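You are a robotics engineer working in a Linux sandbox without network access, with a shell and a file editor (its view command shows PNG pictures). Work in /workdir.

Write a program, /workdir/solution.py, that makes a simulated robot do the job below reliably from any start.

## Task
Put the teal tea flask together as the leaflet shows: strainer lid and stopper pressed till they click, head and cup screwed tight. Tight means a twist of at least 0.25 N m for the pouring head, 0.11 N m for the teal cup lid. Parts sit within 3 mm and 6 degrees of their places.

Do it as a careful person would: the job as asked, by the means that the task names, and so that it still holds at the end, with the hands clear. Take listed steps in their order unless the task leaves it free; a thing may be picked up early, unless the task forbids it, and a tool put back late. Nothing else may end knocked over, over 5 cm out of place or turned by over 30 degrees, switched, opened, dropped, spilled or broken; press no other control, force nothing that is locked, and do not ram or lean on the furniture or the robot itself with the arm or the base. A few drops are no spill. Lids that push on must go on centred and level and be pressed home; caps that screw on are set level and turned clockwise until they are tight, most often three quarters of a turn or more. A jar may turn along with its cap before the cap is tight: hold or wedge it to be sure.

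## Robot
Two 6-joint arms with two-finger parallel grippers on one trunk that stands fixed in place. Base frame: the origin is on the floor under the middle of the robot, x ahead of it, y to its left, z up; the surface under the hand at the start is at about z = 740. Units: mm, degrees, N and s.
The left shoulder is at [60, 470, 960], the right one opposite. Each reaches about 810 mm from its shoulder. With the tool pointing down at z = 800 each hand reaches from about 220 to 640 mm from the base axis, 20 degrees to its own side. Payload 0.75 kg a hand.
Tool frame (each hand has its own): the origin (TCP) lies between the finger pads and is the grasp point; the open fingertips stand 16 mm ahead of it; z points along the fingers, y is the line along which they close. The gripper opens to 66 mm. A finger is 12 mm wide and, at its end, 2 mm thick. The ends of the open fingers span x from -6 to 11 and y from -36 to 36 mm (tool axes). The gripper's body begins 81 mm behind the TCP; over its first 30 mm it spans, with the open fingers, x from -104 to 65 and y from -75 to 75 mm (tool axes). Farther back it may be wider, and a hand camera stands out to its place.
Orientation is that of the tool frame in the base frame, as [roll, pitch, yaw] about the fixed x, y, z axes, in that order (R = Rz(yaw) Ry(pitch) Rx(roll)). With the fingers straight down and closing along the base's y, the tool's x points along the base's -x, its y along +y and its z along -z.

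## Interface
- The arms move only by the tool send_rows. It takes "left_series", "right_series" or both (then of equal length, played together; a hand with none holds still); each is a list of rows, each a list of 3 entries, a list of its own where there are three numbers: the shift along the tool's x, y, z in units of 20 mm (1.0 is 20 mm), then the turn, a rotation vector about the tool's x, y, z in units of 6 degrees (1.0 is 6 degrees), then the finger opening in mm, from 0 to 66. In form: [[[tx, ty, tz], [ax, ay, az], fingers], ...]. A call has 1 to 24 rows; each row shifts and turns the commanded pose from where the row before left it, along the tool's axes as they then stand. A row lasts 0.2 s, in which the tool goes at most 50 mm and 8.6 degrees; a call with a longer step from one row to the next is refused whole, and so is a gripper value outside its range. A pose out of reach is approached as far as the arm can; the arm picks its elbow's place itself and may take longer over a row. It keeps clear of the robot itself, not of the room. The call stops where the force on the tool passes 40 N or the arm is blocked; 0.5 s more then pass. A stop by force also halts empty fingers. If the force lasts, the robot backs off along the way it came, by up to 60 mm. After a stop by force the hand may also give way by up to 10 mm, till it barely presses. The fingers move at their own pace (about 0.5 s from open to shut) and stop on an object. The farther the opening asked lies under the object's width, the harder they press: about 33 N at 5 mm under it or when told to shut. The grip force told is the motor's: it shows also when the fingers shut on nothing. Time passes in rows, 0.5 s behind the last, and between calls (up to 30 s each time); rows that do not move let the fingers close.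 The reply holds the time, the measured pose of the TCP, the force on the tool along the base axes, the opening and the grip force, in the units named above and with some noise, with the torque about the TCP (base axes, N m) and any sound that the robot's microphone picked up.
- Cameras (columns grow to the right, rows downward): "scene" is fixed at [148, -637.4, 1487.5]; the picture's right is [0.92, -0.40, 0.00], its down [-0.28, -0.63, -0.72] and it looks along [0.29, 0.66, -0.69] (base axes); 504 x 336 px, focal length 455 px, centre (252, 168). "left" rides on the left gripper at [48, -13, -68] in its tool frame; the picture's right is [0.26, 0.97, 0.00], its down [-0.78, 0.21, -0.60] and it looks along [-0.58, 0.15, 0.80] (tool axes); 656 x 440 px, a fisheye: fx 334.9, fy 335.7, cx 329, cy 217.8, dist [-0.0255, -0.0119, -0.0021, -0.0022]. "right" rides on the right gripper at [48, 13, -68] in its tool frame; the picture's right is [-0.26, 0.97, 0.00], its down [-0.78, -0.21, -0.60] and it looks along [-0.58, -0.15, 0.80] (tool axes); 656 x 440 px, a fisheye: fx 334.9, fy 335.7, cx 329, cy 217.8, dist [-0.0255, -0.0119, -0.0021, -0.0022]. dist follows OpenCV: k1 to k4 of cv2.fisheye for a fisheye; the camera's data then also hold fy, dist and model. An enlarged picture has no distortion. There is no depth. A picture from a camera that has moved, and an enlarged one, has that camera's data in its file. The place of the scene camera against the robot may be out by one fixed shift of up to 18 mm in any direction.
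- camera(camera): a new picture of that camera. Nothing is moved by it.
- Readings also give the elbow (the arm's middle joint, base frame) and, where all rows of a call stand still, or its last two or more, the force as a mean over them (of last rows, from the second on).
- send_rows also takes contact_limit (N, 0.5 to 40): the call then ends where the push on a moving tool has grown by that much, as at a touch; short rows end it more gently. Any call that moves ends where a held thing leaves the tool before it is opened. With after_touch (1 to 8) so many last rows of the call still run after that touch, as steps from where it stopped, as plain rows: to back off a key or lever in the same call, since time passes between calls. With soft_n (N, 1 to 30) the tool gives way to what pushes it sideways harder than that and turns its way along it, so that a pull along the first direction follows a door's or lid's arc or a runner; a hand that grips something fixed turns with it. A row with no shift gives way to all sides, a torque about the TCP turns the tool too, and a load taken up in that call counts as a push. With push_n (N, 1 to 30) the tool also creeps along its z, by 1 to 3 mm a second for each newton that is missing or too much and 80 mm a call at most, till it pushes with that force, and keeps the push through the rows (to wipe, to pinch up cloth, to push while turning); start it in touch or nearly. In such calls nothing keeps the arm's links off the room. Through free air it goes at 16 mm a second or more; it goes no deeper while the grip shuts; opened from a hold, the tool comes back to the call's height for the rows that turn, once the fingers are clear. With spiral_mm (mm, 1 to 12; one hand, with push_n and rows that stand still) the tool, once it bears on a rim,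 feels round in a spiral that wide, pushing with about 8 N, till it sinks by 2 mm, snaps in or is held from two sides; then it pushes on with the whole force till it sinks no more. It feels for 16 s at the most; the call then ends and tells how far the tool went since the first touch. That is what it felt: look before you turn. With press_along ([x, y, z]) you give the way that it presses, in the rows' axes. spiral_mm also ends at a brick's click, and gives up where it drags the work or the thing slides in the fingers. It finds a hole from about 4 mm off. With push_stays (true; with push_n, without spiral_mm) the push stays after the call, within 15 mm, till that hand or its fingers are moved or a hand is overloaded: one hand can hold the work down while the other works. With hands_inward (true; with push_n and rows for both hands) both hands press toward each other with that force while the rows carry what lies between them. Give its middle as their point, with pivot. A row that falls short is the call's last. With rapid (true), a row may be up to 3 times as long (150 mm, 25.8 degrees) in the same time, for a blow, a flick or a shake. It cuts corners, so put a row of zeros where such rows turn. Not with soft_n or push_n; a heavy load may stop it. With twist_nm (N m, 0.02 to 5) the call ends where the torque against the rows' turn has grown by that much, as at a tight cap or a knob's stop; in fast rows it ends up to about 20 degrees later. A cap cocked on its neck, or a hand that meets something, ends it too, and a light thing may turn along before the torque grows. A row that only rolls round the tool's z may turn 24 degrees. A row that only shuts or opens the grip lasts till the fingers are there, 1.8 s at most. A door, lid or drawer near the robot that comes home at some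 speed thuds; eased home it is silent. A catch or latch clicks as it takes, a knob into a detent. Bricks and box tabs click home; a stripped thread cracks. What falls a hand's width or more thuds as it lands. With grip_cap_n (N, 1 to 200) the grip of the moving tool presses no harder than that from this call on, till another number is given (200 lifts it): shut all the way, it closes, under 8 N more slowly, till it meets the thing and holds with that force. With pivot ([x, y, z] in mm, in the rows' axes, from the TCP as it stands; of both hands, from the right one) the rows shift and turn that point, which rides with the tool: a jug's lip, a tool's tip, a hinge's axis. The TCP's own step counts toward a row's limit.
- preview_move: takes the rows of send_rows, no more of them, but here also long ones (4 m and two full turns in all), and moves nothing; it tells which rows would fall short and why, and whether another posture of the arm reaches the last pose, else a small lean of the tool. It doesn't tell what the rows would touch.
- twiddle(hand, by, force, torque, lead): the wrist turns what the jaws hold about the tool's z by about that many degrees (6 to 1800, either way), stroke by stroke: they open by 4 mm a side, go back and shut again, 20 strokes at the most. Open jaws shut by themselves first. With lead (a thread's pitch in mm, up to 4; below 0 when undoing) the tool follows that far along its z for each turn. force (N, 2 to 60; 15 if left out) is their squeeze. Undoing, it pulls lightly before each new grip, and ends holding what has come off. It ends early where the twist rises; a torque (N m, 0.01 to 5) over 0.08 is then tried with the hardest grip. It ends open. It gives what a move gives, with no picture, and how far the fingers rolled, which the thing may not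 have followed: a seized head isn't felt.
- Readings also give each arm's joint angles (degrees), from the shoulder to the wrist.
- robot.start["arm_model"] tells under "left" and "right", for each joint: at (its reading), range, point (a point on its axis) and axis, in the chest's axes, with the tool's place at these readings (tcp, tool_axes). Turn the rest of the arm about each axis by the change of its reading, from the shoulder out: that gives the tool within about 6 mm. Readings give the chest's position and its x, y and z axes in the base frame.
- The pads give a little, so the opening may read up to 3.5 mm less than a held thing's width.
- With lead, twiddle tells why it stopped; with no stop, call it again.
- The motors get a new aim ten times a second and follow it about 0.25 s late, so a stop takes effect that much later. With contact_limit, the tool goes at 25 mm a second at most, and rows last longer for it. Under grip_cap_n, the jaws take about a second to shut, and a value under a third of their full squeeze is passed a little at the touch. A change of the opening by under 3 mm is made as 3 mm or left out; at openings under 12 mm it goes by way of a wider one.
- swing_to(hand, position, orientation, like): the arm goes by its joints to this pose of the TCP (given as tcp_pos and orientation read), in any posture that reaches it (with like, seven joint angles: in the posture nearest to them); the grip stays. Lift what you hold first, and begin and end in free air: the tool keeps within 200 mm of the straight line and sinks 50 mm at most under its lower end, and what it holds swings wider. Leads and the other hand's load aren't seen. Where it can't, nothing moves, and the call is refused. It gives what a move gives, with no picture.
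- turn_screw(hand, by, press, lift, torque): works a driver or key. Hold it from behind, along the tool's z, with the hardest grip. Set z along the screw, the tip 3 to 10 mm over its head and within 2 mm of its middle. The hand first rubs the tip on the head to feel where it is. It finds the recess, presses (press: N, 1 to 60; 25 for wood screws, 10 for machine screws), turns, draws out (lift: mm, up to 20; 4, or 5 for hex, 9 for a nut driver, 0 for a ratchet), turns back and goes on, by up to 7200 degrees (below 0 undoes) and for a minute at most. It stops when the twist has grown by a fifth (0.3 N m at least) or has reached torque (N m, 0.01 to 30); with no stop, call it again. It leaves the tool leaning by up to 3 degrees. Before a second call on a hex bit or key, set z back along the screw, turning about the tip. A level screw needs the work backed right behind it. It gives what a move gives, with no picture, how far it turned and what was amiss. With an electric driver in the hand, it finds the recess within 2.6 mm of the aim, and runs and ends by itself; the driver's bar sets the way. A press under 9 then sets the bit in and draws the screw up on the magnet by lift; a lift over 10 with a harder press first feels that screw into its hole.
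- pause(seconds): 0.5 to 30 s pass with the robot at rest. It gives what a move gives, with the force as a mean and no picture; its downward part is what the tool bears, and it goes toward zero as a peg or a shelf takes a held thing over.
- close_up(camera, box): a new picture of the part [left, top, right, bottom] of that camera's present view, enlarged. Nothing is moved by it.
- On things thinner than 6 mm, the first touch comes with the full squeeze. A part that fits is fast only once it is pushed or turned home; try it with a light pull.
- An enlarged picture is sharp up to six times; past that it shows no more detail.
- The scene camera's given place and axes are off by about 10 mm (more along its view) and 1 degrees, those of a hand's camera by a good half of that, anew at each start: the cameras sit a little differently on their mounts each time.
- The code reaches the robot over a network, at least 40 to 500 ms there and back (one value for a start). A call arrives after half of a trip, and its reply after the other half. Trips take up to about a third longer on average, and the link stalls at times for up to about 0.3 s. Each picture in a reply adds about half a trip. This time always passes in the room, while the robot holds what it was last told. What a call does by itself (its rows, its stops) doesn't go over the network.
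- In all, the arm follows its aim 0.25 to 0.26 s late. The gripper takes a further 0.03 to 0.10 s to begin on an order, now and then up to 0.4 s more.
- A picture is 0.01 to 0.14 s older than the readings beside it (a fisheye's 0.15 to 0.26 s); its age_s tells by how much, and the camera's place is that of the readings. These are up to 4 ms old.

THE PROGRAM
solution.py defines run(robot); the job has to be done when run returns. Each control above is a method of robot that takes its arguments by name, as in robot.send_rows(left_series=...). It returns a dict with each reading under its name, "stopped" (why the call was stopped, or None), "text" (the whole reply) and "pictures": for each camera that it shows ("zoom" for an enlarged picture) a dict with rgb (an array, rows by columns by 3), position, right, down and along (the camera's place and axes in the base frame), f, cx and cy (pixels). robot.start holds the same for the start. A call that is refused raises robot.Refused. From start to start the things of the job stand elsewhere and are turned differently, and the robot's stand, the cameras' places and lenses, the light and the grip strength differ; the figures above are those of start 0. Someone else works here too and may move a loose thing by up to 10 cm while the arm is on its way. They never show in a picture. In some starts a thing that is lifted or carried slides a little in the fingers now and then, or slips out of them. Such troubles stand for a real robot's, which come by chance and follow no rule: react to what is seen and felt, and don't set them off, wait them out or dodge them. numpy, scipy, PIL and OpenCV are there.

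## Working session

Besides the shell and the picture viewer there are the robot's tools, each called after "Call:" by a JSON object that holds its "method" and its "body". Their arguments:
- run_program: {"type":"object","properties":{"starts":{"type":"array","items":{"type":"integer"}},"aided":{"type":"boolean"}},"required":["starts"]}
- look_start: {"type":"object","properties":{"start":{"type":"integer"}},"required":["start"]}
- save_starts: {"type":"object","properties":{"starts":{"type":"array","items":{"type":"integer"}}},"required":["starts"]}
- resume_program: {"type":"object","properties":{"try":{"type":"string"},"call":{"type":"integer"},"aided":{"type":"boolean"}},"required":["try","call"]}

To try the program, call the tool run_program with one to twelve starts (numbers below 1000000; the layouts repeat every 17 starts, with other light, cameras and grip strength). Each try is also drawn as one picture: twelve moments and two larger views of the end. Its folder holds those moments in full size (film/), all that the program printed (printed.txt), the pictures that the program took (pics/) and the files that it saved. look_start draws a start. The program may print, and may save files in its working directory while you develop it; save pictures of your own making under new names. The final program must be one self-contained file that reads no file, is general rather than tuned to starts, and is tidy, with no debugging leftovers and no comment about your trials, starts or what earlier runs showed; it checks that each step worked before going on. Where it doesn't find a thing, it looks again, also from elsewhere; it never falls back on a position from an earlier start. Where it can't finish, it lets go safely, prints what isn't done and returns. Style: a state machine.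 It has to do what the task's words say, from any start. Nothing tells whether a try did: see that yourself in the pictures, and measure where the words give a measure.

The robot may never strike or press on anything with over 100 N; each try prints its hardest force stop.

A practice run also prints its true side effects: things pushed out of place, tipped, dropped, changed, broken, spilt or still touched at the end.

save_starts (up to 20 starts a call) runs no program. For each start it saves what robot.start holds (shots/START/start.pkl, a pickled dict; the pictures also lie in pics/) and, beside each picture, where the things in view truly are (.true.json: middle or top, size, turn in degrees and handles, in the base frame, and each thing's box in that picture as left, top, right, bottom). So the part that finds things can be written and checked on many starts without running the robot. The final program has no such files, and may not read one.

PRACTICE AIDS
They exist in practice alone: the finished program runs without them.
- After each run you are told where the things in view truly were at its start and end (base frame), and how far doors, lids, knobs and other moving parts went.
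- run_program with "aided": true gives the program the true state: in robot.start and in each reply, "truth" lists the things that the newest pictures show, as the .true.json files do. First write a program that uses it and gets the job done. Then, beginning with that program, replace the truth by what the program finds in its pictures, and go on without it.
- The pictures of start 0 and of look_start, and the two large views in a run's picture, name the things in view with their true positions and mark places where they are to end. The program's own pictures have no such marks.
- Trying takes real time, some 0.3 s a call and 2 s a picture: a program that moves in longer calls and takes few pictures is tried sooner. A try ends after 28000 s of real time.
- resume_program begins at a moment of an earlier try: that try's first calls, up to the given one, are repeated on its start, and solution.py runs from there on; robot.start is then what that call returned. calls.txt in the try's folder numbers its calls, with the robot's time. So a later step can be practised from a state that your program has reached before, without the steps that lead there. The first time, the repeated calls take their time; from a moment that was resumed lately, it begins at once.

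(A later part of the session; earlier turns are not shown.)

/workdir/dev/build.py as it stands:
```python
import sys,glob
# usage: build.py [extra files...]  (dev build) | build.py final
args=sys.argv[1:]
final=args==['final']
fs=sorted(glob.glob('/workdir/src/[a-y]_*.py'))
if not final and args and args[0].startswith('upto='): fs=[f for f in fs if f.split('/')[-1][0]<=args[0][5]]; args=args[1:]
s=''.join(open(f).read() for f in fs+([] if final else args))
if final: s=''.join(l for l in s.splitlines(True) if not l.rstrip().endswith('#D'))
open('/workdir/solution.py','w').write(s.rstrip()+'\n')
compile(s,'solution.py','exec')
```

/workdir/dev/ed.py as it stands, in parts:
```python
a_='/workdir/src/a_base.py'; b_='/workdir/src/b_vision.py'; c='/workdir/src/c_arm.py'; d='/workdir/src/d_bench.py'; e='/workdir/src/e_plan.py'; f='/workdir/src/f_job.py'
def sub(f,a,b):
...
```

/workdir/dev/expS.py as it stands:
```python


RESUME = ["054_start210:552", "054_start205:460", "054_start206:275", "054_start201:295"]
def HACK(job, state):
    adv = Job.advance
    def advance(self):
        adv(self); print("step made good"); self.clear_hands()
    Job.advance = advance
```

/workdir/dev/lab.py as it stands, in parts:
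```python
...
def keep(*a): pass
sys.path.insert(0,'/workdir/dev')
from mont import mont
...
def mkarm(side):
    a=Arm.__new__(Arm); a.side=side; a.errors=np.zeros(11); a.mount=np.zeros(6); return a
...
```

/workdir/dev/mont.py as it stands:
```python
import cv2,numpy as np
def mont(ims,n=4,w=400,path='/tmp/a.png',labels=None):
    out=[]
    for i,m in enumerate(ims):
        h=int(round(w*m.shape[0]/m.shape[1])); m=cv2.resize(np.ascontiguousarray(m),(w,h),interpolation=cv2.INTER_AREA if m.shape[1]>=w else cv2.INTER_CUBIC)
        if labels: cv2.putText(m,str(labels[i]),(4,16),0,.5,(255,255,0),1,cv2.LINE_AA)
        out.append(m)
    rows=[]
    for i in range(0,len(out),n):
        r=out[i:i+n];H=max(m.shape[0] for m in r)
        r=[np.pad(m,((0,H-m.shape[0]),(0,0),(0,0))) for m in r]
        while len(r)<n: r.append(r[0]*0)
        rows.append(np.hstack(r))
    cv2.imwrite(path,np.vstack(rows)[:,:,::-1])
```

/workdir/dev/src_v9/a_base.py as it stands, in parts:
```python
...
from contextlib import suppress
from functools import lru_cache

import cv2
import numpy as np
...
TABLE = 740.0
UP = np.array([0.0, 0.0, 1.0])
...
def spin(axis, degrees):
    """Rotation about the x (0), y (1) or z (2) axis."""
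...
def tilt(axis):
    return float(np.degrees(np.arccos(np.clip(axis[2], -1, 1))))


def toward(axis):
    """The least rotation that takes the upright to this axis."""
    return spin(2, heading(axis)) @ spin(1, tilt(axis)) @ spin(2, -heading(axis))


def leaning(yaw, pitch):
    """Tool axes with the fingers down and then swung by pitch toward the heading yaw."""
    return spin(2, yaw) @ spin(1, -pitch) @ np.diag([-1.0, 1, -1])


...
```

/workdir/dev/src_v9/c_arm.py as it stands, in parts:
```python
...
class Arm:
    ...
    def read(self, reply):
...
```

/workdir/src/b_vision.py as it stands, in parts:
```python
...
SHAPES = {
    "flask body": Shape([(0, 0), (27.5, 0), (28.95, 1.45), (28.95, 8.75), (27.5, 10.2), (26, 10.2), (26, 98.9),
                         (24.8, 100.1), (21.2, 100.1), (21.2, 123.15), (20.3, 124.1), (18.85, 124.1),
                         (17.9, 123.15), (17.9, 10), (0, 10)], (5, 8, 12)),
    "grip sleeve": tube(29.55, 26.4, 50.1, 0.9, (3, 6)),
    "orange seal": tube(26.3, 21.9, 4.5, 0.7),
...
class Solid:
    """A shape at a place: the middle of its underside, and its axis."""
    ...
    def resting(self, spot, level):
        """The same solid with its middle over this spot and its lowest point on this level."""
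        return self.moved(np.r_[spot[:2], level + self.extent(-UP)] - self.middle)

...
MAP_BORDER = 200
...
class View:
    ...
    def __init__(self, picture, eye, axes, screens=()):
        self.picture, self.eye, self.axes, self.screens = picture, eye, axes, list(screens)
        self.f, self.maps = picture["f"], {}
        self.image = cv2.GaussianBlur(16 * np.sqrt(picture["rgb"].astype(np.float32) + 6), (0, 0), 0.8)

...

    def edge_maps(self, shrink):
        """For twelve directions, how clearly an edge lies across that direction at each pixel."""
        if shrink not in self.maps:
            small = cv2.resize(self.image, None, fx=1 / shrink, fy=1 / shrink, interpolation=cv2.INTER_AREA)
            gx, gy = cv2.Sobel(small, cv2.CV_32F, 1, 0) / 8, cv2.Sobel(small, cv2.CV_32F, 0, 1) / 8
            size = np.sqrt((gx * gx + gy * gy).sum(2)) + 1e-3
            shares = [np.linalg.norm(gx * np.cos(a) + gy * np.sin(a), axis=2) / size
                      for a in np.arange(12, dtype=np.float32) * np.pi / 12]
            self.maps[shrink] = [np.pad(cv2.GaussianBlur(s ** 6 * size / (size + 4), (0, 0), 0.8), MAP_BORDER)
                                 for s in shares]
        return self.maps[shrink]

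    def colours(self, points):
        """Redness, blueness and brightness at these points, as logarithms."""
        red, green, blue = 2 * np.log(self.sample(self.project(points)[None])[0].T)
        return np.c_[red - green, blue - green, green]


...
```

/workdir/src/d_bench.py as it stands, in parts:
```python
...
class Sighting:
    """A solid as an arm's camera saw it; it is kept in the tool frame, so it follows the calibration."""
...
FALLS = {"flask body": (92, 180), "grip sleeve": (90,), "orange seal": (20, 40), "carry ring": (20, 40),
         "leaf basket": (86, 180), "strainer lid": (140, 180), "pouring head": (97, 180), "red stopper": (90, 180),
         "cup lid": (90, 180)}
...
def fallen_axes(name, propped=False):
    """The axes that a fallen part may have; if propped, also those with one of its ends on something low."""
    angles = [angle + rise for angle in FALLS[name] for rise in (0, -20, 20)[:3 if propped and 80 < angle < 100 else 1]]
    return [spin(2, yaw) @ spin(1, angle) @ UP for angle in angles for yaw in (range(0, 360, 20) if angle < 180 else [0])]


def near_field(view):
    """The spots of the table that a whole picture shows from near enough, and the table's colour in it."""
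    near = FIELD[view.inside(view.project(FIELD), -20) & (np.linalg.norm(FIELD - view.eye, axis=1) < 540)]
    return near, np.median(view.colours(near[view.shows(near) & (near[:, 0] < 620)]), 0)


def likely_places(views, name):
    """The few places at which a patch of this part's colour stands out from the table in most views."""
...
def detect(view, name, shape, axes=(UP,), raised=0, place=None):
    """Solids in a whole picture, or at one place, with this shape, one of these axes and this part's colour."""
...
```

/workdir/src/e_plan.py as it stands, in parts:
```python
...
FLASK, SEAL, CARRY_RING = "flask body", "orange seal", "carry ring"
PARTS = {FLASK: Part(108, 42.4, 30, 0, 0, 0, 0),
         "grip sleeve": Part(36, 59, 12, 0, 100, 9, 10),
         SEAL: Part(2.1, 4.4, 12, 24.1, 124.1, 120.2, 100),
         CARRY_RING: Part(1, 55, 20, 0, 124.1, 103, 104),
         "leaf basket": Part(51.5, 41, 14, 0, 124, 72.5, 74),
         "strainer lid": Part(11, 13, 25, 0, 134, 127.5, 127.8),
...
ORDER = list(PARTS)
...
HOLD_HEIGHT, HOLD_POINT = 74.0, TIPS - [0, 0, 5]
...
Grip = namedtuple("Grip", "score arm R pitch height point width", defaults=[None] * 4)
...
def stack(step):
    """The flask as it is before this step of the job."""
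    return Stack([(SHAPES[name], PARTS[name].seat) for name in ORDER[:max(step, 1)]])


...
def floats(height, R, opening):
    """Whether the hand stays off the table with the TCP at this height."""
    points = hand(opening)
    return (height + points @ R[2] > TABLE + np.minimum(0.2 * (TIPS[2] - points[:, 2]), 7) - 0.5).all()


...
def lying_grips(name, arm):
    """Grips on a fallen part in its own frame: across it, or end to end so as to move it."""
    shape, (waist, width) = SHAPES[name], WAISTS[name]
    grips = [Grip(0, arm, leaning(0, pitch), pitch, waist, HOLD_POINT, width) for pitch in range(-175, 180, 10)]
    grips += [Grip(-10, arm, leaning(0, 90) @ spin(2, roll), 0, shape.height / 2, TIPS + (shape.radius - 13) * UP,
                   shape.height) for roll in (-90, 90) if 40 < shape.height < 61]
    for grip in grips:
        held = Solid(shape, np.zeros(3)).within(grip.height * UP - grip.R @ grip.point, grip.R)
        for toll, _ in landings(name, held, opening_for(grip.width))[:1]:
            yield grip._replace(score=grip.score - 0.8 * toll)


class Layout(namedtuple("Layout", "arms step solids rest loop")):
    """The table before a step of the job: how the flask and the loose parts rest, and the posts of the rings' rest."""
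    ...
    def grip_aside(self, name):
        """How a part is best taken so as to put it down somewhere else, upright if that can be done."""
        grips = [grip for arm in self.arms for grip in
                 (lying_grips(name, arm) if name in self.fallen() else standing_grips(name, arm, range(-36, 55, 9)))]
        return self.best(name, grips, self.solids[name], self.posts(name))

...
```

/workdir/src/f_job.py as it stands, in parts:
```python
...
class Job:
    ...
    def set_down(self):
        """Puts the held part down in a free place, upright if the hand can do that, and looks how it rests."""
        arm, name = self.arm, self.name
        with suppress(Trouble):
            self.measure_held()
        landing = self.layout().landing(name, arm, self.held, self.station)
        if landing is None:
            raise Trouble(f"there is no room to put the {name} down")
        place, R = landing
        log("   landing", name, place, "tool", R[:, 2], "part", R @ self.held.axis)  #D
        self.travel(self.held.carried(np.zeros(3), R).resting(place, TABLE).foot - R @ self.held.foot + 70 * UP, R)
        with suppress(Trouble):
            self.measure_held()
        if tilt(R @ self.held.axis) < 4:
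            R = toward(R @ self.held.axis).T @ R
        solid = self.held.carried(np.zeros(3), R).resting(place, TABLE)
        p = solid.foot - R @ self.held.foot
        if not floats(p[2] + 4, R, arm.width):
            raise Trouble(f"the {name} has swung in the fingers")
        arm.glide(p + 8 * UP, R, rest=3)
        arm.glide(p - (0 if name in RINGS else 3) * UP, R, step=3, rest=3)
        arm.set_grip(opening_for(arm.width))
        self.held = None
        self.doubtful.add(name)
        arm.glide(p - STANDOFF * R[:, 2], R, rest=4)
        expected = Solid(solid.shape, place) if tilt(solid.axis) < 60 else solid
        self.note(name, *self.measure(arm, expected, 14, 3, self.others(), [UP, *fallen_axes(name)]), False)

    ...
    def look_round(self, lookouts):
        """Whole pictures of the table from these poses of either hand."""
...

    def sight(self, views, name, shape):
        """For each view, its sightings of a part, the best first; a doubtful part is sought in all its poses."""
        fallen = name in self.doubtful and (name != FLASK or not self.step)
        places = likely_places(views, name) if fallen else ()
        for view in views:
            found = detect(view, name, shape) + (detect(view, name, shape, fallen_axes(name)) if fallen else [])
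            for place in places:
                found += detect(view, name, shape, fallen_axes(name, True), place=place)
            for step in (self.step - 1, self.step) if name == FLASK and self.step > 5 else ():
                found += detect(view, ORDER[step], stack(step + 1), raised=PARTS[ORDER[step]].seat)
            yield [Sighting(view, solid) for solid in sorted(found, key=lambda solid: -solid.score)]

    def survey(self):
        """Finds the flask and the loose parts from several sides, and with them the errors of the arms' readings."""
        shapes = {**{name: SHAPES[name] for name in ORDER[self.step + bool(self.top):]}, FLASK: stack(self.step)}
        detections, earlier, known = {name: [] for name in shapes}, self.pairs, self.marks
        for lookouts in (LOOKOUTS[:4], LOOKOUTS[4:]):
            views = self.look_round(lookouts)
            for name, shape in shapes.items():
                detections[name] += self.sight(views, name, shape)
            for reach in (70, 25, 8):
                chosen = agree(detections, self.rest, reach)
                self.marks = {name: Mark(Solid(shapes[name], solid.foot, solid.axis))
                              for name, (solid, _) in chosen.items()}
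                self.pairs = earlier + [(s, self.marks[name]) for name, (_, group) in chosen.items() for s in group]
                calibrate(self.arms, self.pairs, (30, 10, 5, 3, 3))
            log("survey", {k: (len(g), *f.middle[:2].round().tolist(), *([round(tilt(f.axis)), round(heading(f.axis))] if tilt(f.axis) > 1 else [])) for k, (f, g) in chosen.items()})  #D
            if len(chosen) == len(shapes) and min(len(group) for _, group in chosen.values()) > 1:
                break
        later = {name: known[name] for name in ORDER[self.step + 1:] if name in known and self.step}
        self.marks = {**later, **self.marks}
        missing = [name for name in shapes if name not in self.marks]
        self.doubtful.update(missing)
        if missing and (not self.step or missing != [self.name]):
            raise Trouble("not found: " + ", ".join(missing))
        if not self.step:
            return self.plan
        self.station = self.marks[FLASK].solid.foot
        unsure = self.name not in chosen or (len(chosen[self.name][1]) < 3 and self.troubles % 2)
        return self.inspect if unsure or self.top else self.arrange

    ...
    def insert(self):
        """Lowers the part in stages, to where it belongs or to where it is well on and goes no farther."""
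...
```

```bash
cd /workdir && cat dev/devlog.py | cut -c1-240; grep -n "survey" runs/056_start205/log.txt | cut -c1-260 | head
```

```text
# ---- development helpers
import time as _time
np.set_printoptions(linewidth=220, suppress=True, precision=2)
_LOG = open("log.txt", "w"); _N = [0]; _T0 = _time.time()
def log(*a):
    print("%4.0f" % (_time.time() - _T0), *[round(float(x), 2) if isinstance(x, (float, np.floating)) else x for x in a], file=_LOG, flush=True)
def sounds(arm):
    return [l for l in arm.reply["text"].splitlines() if "sound" in l.lower() or "click" in l.lower() or "hear" in l.lower()]
def shot(view, solids, label=""):
    im = np.ascontiguousarray(view.picture["rgb"]).copy()
    for s in solids:
        pts = visible_contour(view, s, 2.5)[0]
        for u in view.project(pts) if len(pts) else ():
            cv2.circle(im, (int(round(u[0])), int(round(u[1]))), 1, (255, 255, 0), -1)
    _N[0] += 1
    cv2.putText(im, "%d %s" % (_N[0], label), (4, 24), 0, .8, (0, 255, 0), 2, cv2.LINE_AA)
    cv2.imwrite("s%03d.jpg" % _N[0], im[:, :, ::-1]); log("      [pic %d]" % _N[0], label)
RESUME = None
class _Calls:
    """counts the robot's calls"""
    def __init__(self, robot): self._r = robot; self.n = 0; self.start = robot.start; self.Refused = robot.Refused
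    def __getattr__(self, k):
        f = getattr(self._r, k)
        def g(*a, **kw):
            self.n += 1
            return f(*a, **kw)
        return g
def save(job, state):
    import pickle, copy
    names = {id(v): k for k, v in SHAPES.items()}
    d = dict(arms=[{k: v for k, v in vars(a).items() if k not in ("robot", "reply")} for a in job.arms], marks={k: m.solid.foot for k, m in job.marks.items()}, axes={k: m.solid.axis for k, m in job.marks.items()},
             top=job.top and (job.top.foot, job.top.axis), state=state.__name__, held=job.held and (job.held.foot, job.held.axis), arm=job.arm and job.arm.side,
             plain={k: v for k, v in vars(job).items() if k not in ("robot", "arms", "marks", "pairs", "held", "arm", "top") and "Solid" not in repr(v) and "Arm" not in repr(v)})
    marks = list(dict.fromkeys(m for _, m in job.pairs))
    d["pairs"] = [(s.arm.side, s.q, s.score, s.enlarged, s.seen.foot, s.seen.axis, s.seen.shape.height, marks.index(m), m.solid.foot) for s, m in job.pairs if tilt(m.solid.axis) < 1]
    d["live"] = {k: marks.index(m) for k, m in job.marks.items() if m in marks and tilt(m.solid.axis) < 1}
    pickle.dump(d, open("st%04d.pkl" % job.robot.n, "wb")); log("-- call", job.robot.n, state.__name__)
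def restore(robot, path):
    import pickle, types
    d = pickle.load(open(path, "rb")); n = int(path[-8:-4])
    fake = types.SimpleNamespace(start={**robot.start, "pictures": {a["side"]: a["lens"] for a in d["arms"]}})
    for a in d["arms"]:
        fake.start.setdefault(a["side"] + "_joint angles", np.zeros(7))
        for k, v in (("_tcp_pos", np.zeros(3)), ("_gripper_width", 0), ("_contact_force", np.zeros(3)), ("_torque", np.zeros(3))): fake.start.setdefault(a["side"] + k, v)
    job = Job(fake); job.robot = robot; robot.n = n; vars(job).update(d["plain"]); by = {}
    for a, v in zip(job.arms, d["arms"]): vars(a).update(v); a.robot = robot; by[a.side] = a
    job.arm = by.get(d["arm"]); job.held = d["held"] and Solid(SHAPES[job.name], *d["held"]); marks = {}; job.top = d["top"] and Solid(SHAPES[job.name], *d["top"])
    for side, q, score, enl, foot, axis, h, i, mf in d["pairs"]:
        sh = tube(20, 10, h, .5); s = Sighting.__new__(Sighting); s.arm, s.q, s.score, s.enlarged, s.seen = by[side], q, score, enl, Solid(sh, foot, axis)
        job.pairs.append((s, marks.setdefault(i, Mark(Solid(sh, mf)))))
    for k, f in d["marks"].items():
        job.marks[k] = marks[d["live"][k]] if k in d["live"] else Mark(None)
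        job.marks[k].solid = Solid(stack(job.step) if k == FLASK else SHAPES[k], f, d.get("axes", {}).get(k, UP))
    return job, getattr(job, d["state"])
KEEP = []
def keep(job, view, solid):
    import pickle
    names = {id(v): k for k, v in SHAPES.items()}
    if solid is None: solid = Solid(SHAPES[FLASK], [0, 0, 0])
    what = names.get(id(solid.shape)) or [(names[id(s)], h) for s, h in solid.shape.members]
    pic = dict(view.picture); pic["rgb"] = cv2.imencode(".jpg", pic["rgb"], [1, 97, cv2.IMWRITE_JPEG_SAMPLING_FACTOR, cv2.IMWRITE_JPEG_SAMPLING_FACTOR_444])[1]
    KEEP.append(dict(n=_N[0], what=what, pic=pic, side=view.arm.side, q=view.q, errors=view.arm.errors.copy(), mount=view.arm.mount.copy(), width=view.arm.width,
                     foot=solid.foot, axis=solid.axis, score=solid.score, step=job.step))
    pickle.dump(KEEP, open("views.pkl", "wb"))

HACK = None
def which_state(robot):
    """RESUME = list of 'run:call'; picks the one whose time matches"""
    best = []
    for r in RESUME:
        run, n = r.split(":"); d = "/workdir/runs/" + run
        t = [float(l.split()[1]) for l in open(d + "/calls.txt") if l.split()[0] == n][0]
        best.append((abs(t - robot.start.get("t", t)), d + "/st%04d.pkl" % int(n)))
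    log("resume", min(best), robot.start.get("t")); WHICH[:] = [min(best)[1]]
    return min(best)[1]
WHICH = []
def dev_run(job, state):
    if HACK: state = HACK(job, state) or state
    while state:
        save(job, state)
        try:
            state = state()
        except Trouble as trouble:
            state = job.after(trouble)
2:1266 -- call 460 survey
3:1338 survey {'cup lid': (3, 442.0, -71.0), 'red stopper': (4, 641.0, 74.0, 180, 0), 'flask body': (3, 281.0, -38.0)}
8:1365 -- call 492 survey
9:1422 survey {'cup lid': (3, 442.0, -71.0), 'red stopper': (2, 642.0, 75.0, 180, 0), 'flask body': (2, 281.0, -38.0)}
14:1441 -- call 524 survey
15:1515 survey {'red stopper': (5, 642.0, 74.0, 180, 0), 'cup lid': (4, 442.0, -71.0), 'flask body': (3, 281.0, -38.0)}
20:1540 -- call 556 survey
21:1620 survey {'cup lid': (3, 442.0, -71.0), 'red stopper': (3, 636.0, 75.0, 70, 120), 'flask body': (3, 281.0, -38.0)}
38:1665 -- call 597 survey
39:1751 survey {'red stopper': (5, 642.0, 74.0, 180, 0), 'cup lid': (3, 442.0, -71.0), 'flask body': (3, 281.0, -38.0)}
```

```bash
cd /workdir && cat > dev/far1.py <<'EOF'
"""offline: where on the table can a fallen part be taken at all?"""
import sys; sys.path.insert(0,'/workdir/dev')
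from lab import *
arms=[mkarm('left'),mkarm('right')]
def grid(name,axes):
    step=ORDER.index(name)
    print(name, 'axes',len(axes))
    for x in range(660,170,-40):
        row=''
        for y in range(440,-441,-80):
            ok=0
            for ax in axes:
                s=Solid(SHAPES[name],[x,y,TABLE],ax).resting([x,y],TABLE)
                L=Layout(arms,step,{FLASK:Solid(stack(step),[900,0,TABLE]),name:s},[],np.array([1.,0,0]))
                ok+=L.grip_aside(name).arm is not None
            row+='%2d'%ok
        print(x,row)
for n in sys.argv[1:]:
    name=[k for k in ORDER if n in k][0]
    grid(name,[-UP])
EOF
time python3 dev/far1.py stopper cup head strainer basket
```

```text
red stopper axes 1
660  1 1 1 1 0 0 0 0 1 1 1 1
620  1 1 1 1 1 0 0 1 1 1 1 1
580  1 1 1 1 1 0 0 1 1 1 1 1
540  1 1 1 1 1 1 1 1 1 1 1 1
500  1 1 1 1 1 1 1 1 1 1 1 1
460  1 1 1 1 1 1 1 1 1 1 1 1
420  1 1 1 1 1 1 1 1 1 1 1 1
380  1 1 1 1 1 1 1 1 1 1 1 1
340  1 1 1 1 1 1 1 1 1 1 1 1
300  1 1 1 1 1 1 1 1 1 1 1 1
260  1 1 1 1 1 1 1 1 1 1 1 1
220  1 1 1 1 1 1 1 1 1 1 1 1
180  0 0 0 0 0 0 0 0 0 0 0 0
cup lid axes 1
660  1 1 1 1 1 0 0 1 1 1 1 1
620  1 1 1 1 1 1 1 1 1 1 1 1
580  1 1 1 1 1 1 1 1 1 1 1 1
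540  1 1 1 1 1 1 1 1 1 1 1 1
500  1 1 1 1 1 1 1 1 1 1 1 1
460  1 1 1 1 1 1 1 1 1 1 1 1
420  1 1 1 1 1 1 1 1 1 1 1 1
380  1 1 1 1 1 1 1 1 1 1 1 1
340  1 1 1 1 1 1 1 1 1 1 1 1
300  1 1 1 1 1 1 1 1 1 1 1 1
260  1 1 1 1 1 1 1 1 1 1 1 1
220  1 1 1 1 1 1 1 1 1 1 1 1
180  0 0 0 0 0 0 0 0 0 0 0 0
pouring head axes 1
660  1 1 1 1 1 0 0 1 1 1 1 1
620  1 1 1 1 1 1 1 1 1 1 1 1
580  1 1 1 1 1 1 1 1 1 1 1 1
540  1 1 1 1 1 1 1 1 1 1 1 1
500  1 1 1 1 1 1 1 1 1 1 1 1
460  1 1 1 1 1 1 1 1 1 1 1 1
420  1 1 1 1 1 1 1 1 1 1 1 1
380  1 1 1 1 1 1 1 1 1 1 1 1
340  1 1 1 1 1 1 1 1 1 1 1 1
300  1 1 1 1 1 1 1 1 1 1 1 1
260  1 1 1 1 1 1 1 1 1 1 1 1
220  1 1 1 1 1 1 1 1 1 1 1 1
180  0 0 0 0 0 0 0 0 0 0 0 0
strainer lid axes 1
660  1 1 1 1 1 0 0 1 1 1 1 1
620  1 1 1 1 1 1 1 1 1 1 1 1
580  1 1 1 1 1 1 1 1 1 1 1 1
540  1 1 1 1 1 1 1 1 1 1 1 1
500  1 1 1 1 1 1 1 1 1 1 1 1
460  1 1 1 1 1 1 1 1 1 1 1 1
420  1 1 1 1 1 1 1 1 1 1 1 1
380  1 1 1 1 1 1 1 1 1 1 1 1
340  1 1 1 1 1 1 1 1 1 1 1 1
300  1 1 1 1 1 1 1 1 1 1 1 1
260  1 1 1 1 1 1 1 1 1 1 1 1
220  1 1 1 1 1 1 1 1 1 1 1 1
180  0 0 0 0 0 0 0 0 0 0 0 0
leaf basket axes 1
660  1 0 0 0 0 0 0 0 0 0 0 1
620  1 1 1 0 0 0 0 0 0 1 1 1
580  1 1 1 1 0 0 0 0 1 1 1 1
540  1 1 1 1 1 0 0 1 1 1 1 1
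500  1 1 1 1 1 0 0 1 1 1 1 1
460  1 1 1 1 1 1 1 1 1 1 1 1
420  1 1 1 1 1 1 1 1 1 1 1 1
380  1 1 1 1 1 1 1 1 1 1 1 1
340  1 1 1 1 1 1 1 1 1 1 1 1
300  1 1 1 1 1 1 1 1 1 1 1 1
260  1 1 1 1 1 1 1 1 1 1 1 1
220  0 0 0 0 0 0 0 0 0 0 0 0
180  0 0 0 0 0 0 0 0 0 0 0 0
real	7m51.703s
user	7m48.282s
sys	0m0.109s
```

```bash
cd /workdir && python3 - <<'EOF'
p='src/e_plan.py'; s=open(p).read()
old='''    grips = [Grip(0, arm, leaning(0, pitch), pitch, waist, HOLD_POINT, width) for pitch in range(-175, 180, 10)]
'''
new='''    grips = [Grip(0, arm, leaning(0, pitch), pitch, waist, HOLD_POINT + 2.5 * (abs(pitch) > 130) * UP, width)
             for pitch in range(-175, 180, 10)]
'''
assert old in s; s=s.replace(old,new); open(p,'w').write(s)
p='src/d_bench.py'; s=open(p).read()
old=s[s.index('    angles = [angle + rise'):s.index('def near_field')]
new='''    angles = [*FALLS[name], *(angle + rise for angle in FALLS[name] for rise in (-20, 20) if propped and 80 < angle < 100)]
    return [spin(2, yaw) @ spin(1, angle) @ UP for angle in angles for yaw in range(0, 360, 20 if angle < 180 else 360)]


'''
new='''    angles = list(FALLS[name])
    angles += [angle + rise for angle in angles for rise in (-20, 20) if propped and 80 < angle < 100]
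    return [spin(2, yaw) @ spin(1, angle) @ UP for angle in angles for yaw in range(0, 360, 20 if angle < 180 else 360)]


'''
s=s.replace(old,new); open(p,'w').write(s)
EOF
cat > dev/far2.py <<'EOF'
import sys; sys.path.insert(0,'/workdir/dev')
from lab import *
arms=[mkarm('left'),mkarm('right')]
for name in ("red stopper","leaf basket"):
  for x,y in ((641,74),(580,0),(620,120),(540,0)):
    t=time.time(); step=ORDER.index(name)
    s=Solid(SHAPES[name],[x,y,TABLE],-UP).resting([x,y],TABLE)
    L=Layout(arms,step,{FLASK:Solid(stack(step),[280,-38,TABLE]),name:s},[],np.array([1.,0,0]))
    g=L.grip_aside(name); print(name,x,y,g.score,g.pitch,g.R is not None and g.R[:,2],'%.1fs'%(time.time()-t))
EOF
python3 dev/far2.py
```

```text
red stopper 641 74 -19.007902288052183 -135 [ 0.61 -0.35 -0.71] 0.5s
red stopper 580 0 -18.390970008109214 -135 [ 0.54  0.45 -0.71] 0.5s
red stopper 620 120 -22.220648001188838 -145 [ 0.5  -0.29 -0.82] 0.5s
red stopper 540 0 -22.84739686696656 -145 [ 0.44  0.37 -0.82] 0.6s
leaf basket 641 74 -16.87986364661236 -135 [ 0.61 -0.35 -0.71] 0.5s
leaf basket 580 0 -15.53690349060551 -135 [ 0.54  0.45 -0.71] 0.5s
leaf basket 620 120 -22.223712451400115 -145 [ 0.5  -0.29 -0.82] 0.6s
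leaf basket 540 0 -22.74834378757013 -135 [ 0.61 -0.35 -0.71] 0.6s
```

```bash
cd /workdir && python3 dev/build.py dev/devlog.py dev/expS.py
```

```text
(no output)
```

Call:
{"method": "resume_program", "body": {"try": "054_start205", "call": 460}}

```text
start 205: the program ran to its end; ended at 1157 s after 154 calls; force stops 0; side effects: none; picture: runs/059_start205/film.png
truly, at the start (base frame, mm): teal flask body middle [510.0, 53.0, 802.0], turned -151.0 degrees; grip sleeve middle [674.0, 278.0, 765.0], turned -86.0 degrees; orange seal middle [397.0, 184.0, 754.0], turned -80.0 degrees; carry ring middle [379.0, 282.0, 755.0], turned 100.0 degrees; leaf basket middle [312.0, 57.0, 770.0], turned -158.0 degrees; strainer lid middle [512.0, 210.0, 750.0], turned 61.0 degrees; pouring head middle [373.0, -350.0, 764.0], turned 13.0 degrees; red stopper middle [595.0, 52.0, 749.0], turned -175.0 degrees; teal cup lid middle [440.0, -73.0, 765.0], turned -167.0 degrees; ring rest middle [387.0, 238.0, 746.0], turned -80.0 degrees
truly, at the end (base frame, mm): teal flask body middle [281.0, -41.0, 802.0], turned 178.0 degrees; grip sleeve middle [280.0, -40.0, 775.0], turned -148.0 degrees; orange seal middle [281.0, -41.0, 842.0], turned -113.0 degrees; carry ring middle [281.0, -25.0, 847.0], turned 87.0 degrees; strainer lid middle [281.0, -41.0, 879.0], turned 71.0 degrees; pouring head middle [281.0, -41.0, 874.0], turned -8.0 degrees; red stopper middle [474.0, 357.0, 749.0], turned -140.0 degrees; teal cup lid middle [440.0, -73.0, 765.0], turned -167.0 degrees; ring rest middle [387.0, 238.0, 746.0], turned -80.0 degrees
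Trouble: the red stopper has swung in the fingers
Trouble: the red stopper has swung in the fingers
Trouble: the red stopper has swung in the fingers
Trouble: the red stopper has swung in the fingers
Trouble: the red stopper has swung in the fingers
Trouble: the red stopper has swung in the fingers
Trouble: the red stopper has swung in the fingers
Trouble: the red stopper has swung in the fingers
Not done: red stopper, cup lid
```

```bash
cd /workdir && grep -v "settle\|other " runs/059_start205/log.txt | cut -c1-200 | head -50; cat dev/show.py
```

```text
   1 resume (0.0, '/workdir/runs/054_start205/st0460.pkl') 839.7
   1 -- call 460 survey
  60 survey {'cup lid': (3, 442.0, -71.0), 'red stopper': (4, 642.0, 74.0, 180, 0), 'flask body': (3, 281.0, -38.0)}
  60 -- call 488 arrange
  60 -- call 488 take
  61    grip red stopper left score -19 yaw -30 pitch -135 errand [ 0.61 -0.35 -0.71] 30
  83       [pic 1] 0.78
  84    note red stopper score 0.78 [-0.43  0.19  0.28 -0.15 -0.07] [640.3   73.79 758.72] 179.78
  88       [pic 2] 0.70
  94    gripped 28.6 23.2 [-5.06 -0.59  5.  ] [0.7  0.   0.71]
  97 -- call 501 put_down
  99       [pic 3] held 0.69
  99    held 0.69 [-6.41  0.08  6.37] [ 0.71 -0.    0.7 ] 28.6 moved [ 1.23  0.41 -0.07]
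 104    landing red stopper [480. 360. 740.] tool [-0.19  0.68 -0.71] part [-0.27  0.96  0.01]
 112    by rows [-34.14  44.98  52.23   2.19  37.26  -8.2 ] [-27.83  38.12  64.77  28.3  108.69  47.7 ] 45.71
 117    got to [-27.85  36.12  64.77  28.19 108.73  47.6 ]
 124       [pic 4] held 0.71
 124    held 0.71 [-6.41  0.1   6.34] [ 0.71 -0.    0.7 ] 28.6 moved [-0.2   0.79 -0.22]
 135       [pic 5] 0.76
 135    note red stopper score 0.76 [ -0.06   0.53  -0.97 -11.07  39.89] [479.04 350.24 754.01] 89.95
 135 -- call 513 arrange
 135 -- call 513 take
 136    grip red stopper left score 14 yaw 115 pitch 55 errand [-0.04 -0.61 -0.79] 30
 139    by rows [-31.19  47.02  49.49  27.91 116.44  48.2 ] [  9.31  18.79  93.99 -40.89  79.02 -90.51] 26.64
 144    got to [  9.29  18.93  93.85 -40.69  79.07 -90.7 ]
 149       [pic 6] 0.93
 149    note red stopper score 0.93 [ -0.1   -0.2   -0.41 -11.04  39.9 ] [479.94 350.68 754.6 ] 90.07
 153       [pic 7] 0.81
 157    gripped 28.6 22.6 [12.88  0.13 18.2 ] [-0.82  0.   -0.57]
 159 -- call 527 put_down
 160       [pic 8] held 0.83
 160    held 0.83 [13.84  0.13 18.81] [-0.82 -0.   -0.57] 28.6 moved [0.48 0.26 0.06]
 162    landing red stopper [480. 360. 740.] tool [ 0.55 -0.55 -0.63] part [ 0.05 -0.05  1.  ]
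 167    by rows [  4.35  17.53  95.42 -41.68  76.15 -94.  ] [  1.96   0.85 126.34 103.07 -35.59 -77.67] 40.55
 175    got to [  1.79   0.37 126.29 103.82 -35.33 -78.  ]
 183       [pic 9] held 0.83
 183    held 0.83 [13.76  0.13 18.83] [-0.82 -0.   -0.57] 28.6 moved [-0.4   1.15 -0.46]
 183 TROUBLE the red stopper has swung in the fingers
 183 -- call 535 recover
 193       [pic 10] held 0.83
 193    held 0.83 [13.74  0.14 18.85] [-0.82 -0.   -0.57] 28.6 moved [-0.3   1.13 -0.17]
 195    landing red stopper [480. 360. 740.] tool [ 0.55 -0.55 -0.63] part [ 0.05 -0.05  1.  ]
 206       [pic 11] held 0.84
 206    held 0.84 [13.73  0.12 18.83] [-0.82 -0.   -0.57] 28.6 moved [-0.52  1.3  -0.21]
 206 TROUBLE the red stopper has swung in the fingers
 206 -- call 545 recover
 215       [pic 12] held 0.85
 215    held 0.85 [13.73  0.13 18.84] [-0.82 -0.   -0.57] 28.6 moved [-0.18  1.26  0.  ]
 217    landing red stopper [480. 360. 740.] tool [ 0.55 -0.55 -0.63] part [ 0.05 -0.05  1.  ]
 227       [pic 13] held 0.84
import sys,glob,cv2
sys.path.insert(0,'/workdir/dev')
from mont import mont
d=sorted(glob.glob('/workdir/runs/*'+sys.argv[1]))[-1]
ids=[]
for a in sys.argv[2].split(','):
    lo,_,hi=a.partition('-'); ids+=range(int(lo),int(hi or lo)+1)
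fs=[f for f in (f'{d}/s{i:03d}.jpg' for i in ids) if glob.glob(f)]
n=int(sys.argv[3]) if len(sys.argv)>3 else 6
ims=[]
for f in fs:
    m=cv2.imread(f)[:,:,::-1]; S=max(m.shape[:2]); ims.append(cv2.copyMakeBorder(m,0,S-m.shape[0],0,S-m.shape[1],cv2.BORDER_CONSTANT))
mont(ims,n,min(656,int(sys.argv[4]) if len(sys.argv)>4 else 1800//n))
```

```bash
cd /workdir && python3 - <<'EOF'
p='src/f_job.py'; s=open(p).read()
old='''        if tilt(R @ self.held.axis) < 4:
            R = toward(R @ self.held.axis).T @ R
'''
new='''        level = toward(R @ self.held.axis).T @ R
        if tilt(R @ self.held.axis) < 4 and floats(TABLE + 1 - (level @ self.held.foot)[2], level, arm.width):
            R = level
'''
assert old in s; s=s.replace(old,new); open(p,'w').write(s)
EOF
python3 dev/build.py dev/devlog.py dev/expS.py
```

```text
(no output)
```

Call:
{"method": "resume_program", "body": {"try": "054_start205", "call": 460}}

```text
start 205: the program ran to its end; ended at 1115 s after 137 calls; force stops 0; side effects: none; picture: runs/060_start205/film.png
truly, at the start (base frame, mm): teal flask body middle [510.0, 53.0, 802.0], turned -151.0 degrees; grip sleeve middle [674.0, 278.0, 765.0], turned -86.0 degrees; orange seal middle [397.0, 184.0, 754.0], turned -80.0 degrees; carry ring middle [379.0, 282.0, 755.0], turned 100.0 degrees; leaf basket middle [312.0, 57.0, 770.0], turned -158.0 degrees; strainer lid middle [512.0, 210.0, 750.0], turned 61.0 degrees; pouring head middle [373.0, -350.0, 764.0], turned 13.0 degrees; red stopper middle [595.0, 52.0, 749.0], turned -175.0 degrees; teal cup lid middle [440.0, -73.0, 765.0], turned -167.0 degrees; ring rest middle [387.0, 238.0, 746.0], turned -80.0 degrees
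truly, at the end (base frame, mm): teal flask body middle [281.0, -41.0, 802.0], turned 178.0 degrees; grip sleeve middle [280.0, -41.0, 775.0], turned -148.0 degrees; orange seal middle [281.0, -41.0, 842.0], turned -113.0 degrees; carry ring middle [281.0, -25.0, 847.0], turned 87.0 degrees; strainer lid middle [281.0, -41.0, 879.0], turned 71.0 degrees; pouring head middle [281.0, -41.0, 874.0], turned -8.0 degrees; red stopper middle [281.0, -41.0, 902.0], turned 158.0 degrees; teal cup lid middle [440.0, -73.0, 765.0], turned -167.0 degrees; ring rest middle [387.0, 238.0, 746.0], turned -80.0 degrees
The red stopper has clicked.
step made good
```

```bash
cd /workdir && rm -rf dev/src_v10 && cp -r src dev/src_v10 && python3 dev/build.py dev/devlog.py dev/expT.py
```

```text
(no output)
```

Call:
{"method": "run_program", "body": {"starts": [212,213,214,215,216,217,218,219,220,221,222,223]}}

```text
start 212: the simulator could not run this start; take another

start 213: the simulator could not run this start; take another

start 214: the program ran to its end; ended at 1672 s after 754 calls; force stops 0; side effects: none; picture: runs/061_start214/film.png
truly, at the start (base frame, mm): teal flask body middle [420.0, -101.0, 802.0], turned -138.0 degrees; grip sleeve middle [569.0, -24.0, 765.0], turned 42.0 degrees; orange seal middle [466.0, 267.0, 754.0], turned -80.0 degrees; carry ring middle [449.0, 365.0, 755.0], turned 100.0 degrees; leaf basket middle [584.0, 378.0, 770.0], turned -170.0 degrees; strainer lid middle [307.0, 215.0, 750.0], turned -9.0 degrees; pouring head middle [389.0, 4.0, 764.0], turned -106.0 degrees; red stopper middle [446.0, 167.0, 749.0], turned 178.0 degrees; teal cup lid middle [583.0, -298.0, 765.0], turned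 -103.0 degrees; ring rest middle [457.0, 321.0, 746.0], turned -80.0 degrees
truly, at the end (base frame, mm): teal flask body middle [278.0, 79.0, 802.0], turned -120.0 degrees; grip sleeve middle [278.0, 79.0, 775.0], turned 72.0 degrees; orange seal middle [278.0, 79.0, 842.0], turned -113.0 degrees; carry ring middle [274.0, 94.0, 847.0], turned 102.0 degrees; strainer lid middle [278.0, 80.0, 879.0], turned -137.0 degrees; pouring head middle [278.0, 79.0, 874.0], turned -168.0 degrees; red stopper middle [278.0, 79.0, 902.0], turned 88.0 degrees; teal cup lid middle [583.0, -298.0, 765.0], turned -103.0 degrees; ring rest middle [457.0, 321.0, 746.0], turned -80.0 degrees
Trouble: dropped on purpose
Trouble: the leaf basket isn't to be seen on the flask
The strainer lid has clicked.
Trouble: dropped on purpose
The pouring head is tight at 0.44 N m.
Trouble: a part isn't where it was last seen
Trouble: dropped on purpose
The red stopper has clicked.
all drops made good

start 215: the simulator could not run this start; take another

start 216: the simulator could not run this start; take another

start 217: the simulator could not run this start; take another

start 218: the simulator could not run this start; take another

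start 219: the simulator could not run this start; take another

start 220: the simulator could not run this start; take another

start 221: the simulator could not run this start; take another

start 222: the simulator could not run this start; take another

start 223: the simulator could not run this start; take another
```

```bash
cd /workdir && ls -d runs/061* && for d in runs/061_*; do echo "$d: $(ls $d | wc -l) files"; done; df -h /workdir /tmp | cat; free -g | cat; du -sh runs; ps aux --sort=-%cpu | head -5 | cut -c1-160; md5sum solution.py
```

```text
runs/061_start212
runs/061_start213
runs/061_start214
runs/061_start215
runs/061_start216
runs/061_start217
runs/061_start218
runs/061_start219
runs/061_start220
runs/061_start221
runs/061_start222
runs/061_start223
runs/061_start212: 7 files
runs/061_start213: 7 files
runs/061_start214: 169 files
runs/061_start215: 7 files
runs/061_start216: 7 files
runs/061_start217: 7 files
runs/061_start218: 7 files
runs/061_start219: 7 files
runs/061_start220: 7 files
runs/061_start221: 7 files
runs/061_start222: 7 files
runs/061_start223: 7 files
Filesystem      Size  Used Avail Use% Mounted on
/dev/vda        252G   17G   65G  21% /
/dev/vda        252G   17G   65G  21% /
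               total        used        free      shared  buff/cache   available
Mem:               3           0           3           0           0           3
Swap:              0           0           0
15G	runs
USER       PID %CPU %MEM    VSZ   RSS TTY      STAT START   TIME COMMAND
agent    17597  2.1  0.0   5820  3068 ?        S    22:16   0:00 bash /dev/fd/3
root         1  0.5  0.3  67764 14644 ?        S<Ll 01:52   6:18 /process_api --firecracker-init --addr 0.0.0.0:2024 --max-ws-buffer-size 32768 --block-local-co
root     13650  0.2  0.0      0     0 ?        I    21:17   0:08 [kdamond.0]
c6502545d7f77fd416d95173971973fd  solution.py
```

```bash
cd /workdir && ls -la runs/061_start212 runs/061_start223; for s in 212 215 223; do echo "== $s"; cat runs/061_start$s/printed.txt | head -5 | cut -c1-200; tail -5 runs/061_start$s/log.txt | cut -c1-200; tail -3 runs/061_start$s/calls.txt | cut -c1-200; done; du -sh runs/* | sort -h | tail -3
```

```text
runs/061_start212:
total 4244
drwxr-xr-x   4 agent agent    4096 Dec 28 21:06 .
drwxr-xr-x 185 agent agent    4096 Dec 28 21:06 ..
drwxr-xr-x   2 agent agent    4096 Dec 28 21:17 .link
-rw-r--r--   1 agent agent     100 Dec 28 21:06 log.txt
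drwxr-xr-x   2 agent agent    4096 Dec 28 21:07 pics
-rw-r--r--   1 agent agent       0 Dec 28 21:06 printed.txt
-rw-r--r--   1 agent agent  104409 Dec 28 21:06 solution.py
-rw-r--r--   1 agent agent 1734326 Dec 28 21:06 st0000.pkl
-rw-r--r--   1 agent agent 1734325 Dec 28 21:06 st0010.pkl
-rw-r--r--   1 agent agent  743527 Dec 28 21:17 views.pkl

runs/061_start223:
total 4508
drwxr-xr-x   4 agent agent    4096 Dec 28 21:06 .
drwxr-xr-x 185 agent agent    4096 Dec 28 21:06 ..
drwxr-xr-x   2 agent agent    4096 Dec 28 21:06 .link
-rw-r--r--   1 agent agent     100 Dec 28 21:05 log.txt
drwxr-xr-x   2 agent agent    4096 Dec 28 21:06 pics
-rw-r--r--   1 agent agent       0 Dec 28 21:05 printed.txt
-rw-r--r--   1 agent agent  104409 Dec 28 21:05 solution.py
-rw-r--r--   1 agent agent 1734326 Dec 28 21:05 st0000.pkl
-rw-r--r--   1 agent agent 1734325 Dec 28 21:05 st0010.pkl
-rw-r--r--   1 agent agent 1012526 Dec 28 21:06 views.pkl
== 212
   0 drops at [np.int64(2), np.int64(4), np.int64(8)]
   0 -- call 0 prepare
  18 -- call 10 survey
== 215
   0 drops at [np.int64(1), np.int64(5), np.int64(8)]
   0 -- call 0 prepare
  14 -- call 10 survey
== 223
   0 drops at [np.int64(3), np.int64(6), np.int64(7)]
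   0 -- call 0 prepare
  15 -- call 10 survey
233M	runs/054_start205
243M	runs/054_start210
270M	runs/054_start209tail: cannot open 'runs/061_start212/calls.txt' for reading: No such file or directory
tail: cannot open 'runs/061_start215/calls.txt' for reading: No such file or directory
tail: cannot open 'runs/061_start223/calls.txt' for reading: No such file or directory
```

```bash
cd /workdir && python3 - <<'EOF'
p='src/f_job.py'; s=open(p).read()
old=s[s.index('    def sight(self, views, name, shape):'):s.index('    def survey(self):')]
new='''    def sight(self, views, shapes):
        """Each part's sightings in each view, the best first; a doubtful part is sought in all its poses."""
        places = {name: likely_places(views, name) for name in shapes
                  if name in self.doubtful and (name != FLASK or not self.step)}
        for view, (name, shape) in product(views, shapes.items()):
            found = detect(view, name, shape) + (detect(view, name, shape, fallen_axes(name)) if name in places else [])
            for place in places.get(name, ()):
                found += detect(view, name, shape, fallen_axes(name, True), place=place)
            for step in (self.step - 1, self.step) if name == FLASK and self.step > 5 else ():
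                found += detect(view, ORDER[step], stack(step + 1), raised=PARTS[ORDER[step]].seat)
            yield name, [Sighting(view, solid) for solid in sorted(found, key=lambda solid: -solid.score)]

'''
s=s.replace(old,new)
old='''            views = self.look_round(lookouts)
            for name, shape in shapes.items():
                detections[name] += self.sight(views, name, shape)
'''
new='''            for name, sightings in self.sight(self.look_round(lookouts), shapes):
                detections[name].append(sightings)
'''
assert old in s; s=s.replace(old,new); open(p,'w').write(s)

p='src/a_base.py'; s=open(p).read()
s=s.replace('from functools import lru_cache\n','from functools import lru_cache\nfrom itertools import product\n'); open(p,'w').write(s)

p='src/b_vision.py'; s=open(p).read()
s=s.replace('        self.f, self.maps = picture["f"], {}\n','        self.f = picture["f"]\n')
old=s[s.index('    def edge_maps(self, shrink):'):s.index('    def colours(self, points):')]
new='''    @lru_cache(maxsize=2)
    def edge_maps(self, shrink):
        """For twelve directions, how clearly an edge lies across that direction at each pixel."""
        small = cv2.resize(self.image, None, fx=1 / shrink, fy=1 / shrink, interpolation=cv2.INTER_AREA)
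        gx, gy = cv2.Sobel(small, cv2.CV_32F, 1, 0) / 8, cv2.Sobel(small, cv2.CV_32F, 0, 1) / 8
        size = np.sqrt((gx * gx + gy * gy).sum(2)) + 1e-3
        shares = (np.linalg.norm(gx * np.cos(a) + gy * np.sin(a), axis=2) / size
                  for a in np.arange(12, dtype=np.float32) * np.pi / 12)
        return [np.pad(cv2.GaussianBlur(s ** 6 * size / (size + 4), (0, 0), 0.8), MAP_BORDER) for s in shares]

'''
s=s.replace(old,new); open(p,'w').write(s)
EOF
sed -i "s/,\[list(v.maps) for v in vs\])/,View.edge_maps.cache_info())/" dev/mem1.py
python3 dev/mem1.py 061_start214; python3 dev/mem1.py 061_start214 "leaf basket"; grep -n "product" src/*.py | cut -c1-120
```

```text
start 99 MB
peak 268 MB 28s CacheInfo(hits=1943, misses=8, maxsize=2, currsize=2)
start 98 MB
peak 268 MB 81s CacheInfo(hits=6029, misses=8, maxsize=2, currsize=2)
src/a_base.py:8:from itertools import product
src/f_job.py:280:        for view, (name, shape) in product(views, shapes.items()):
```

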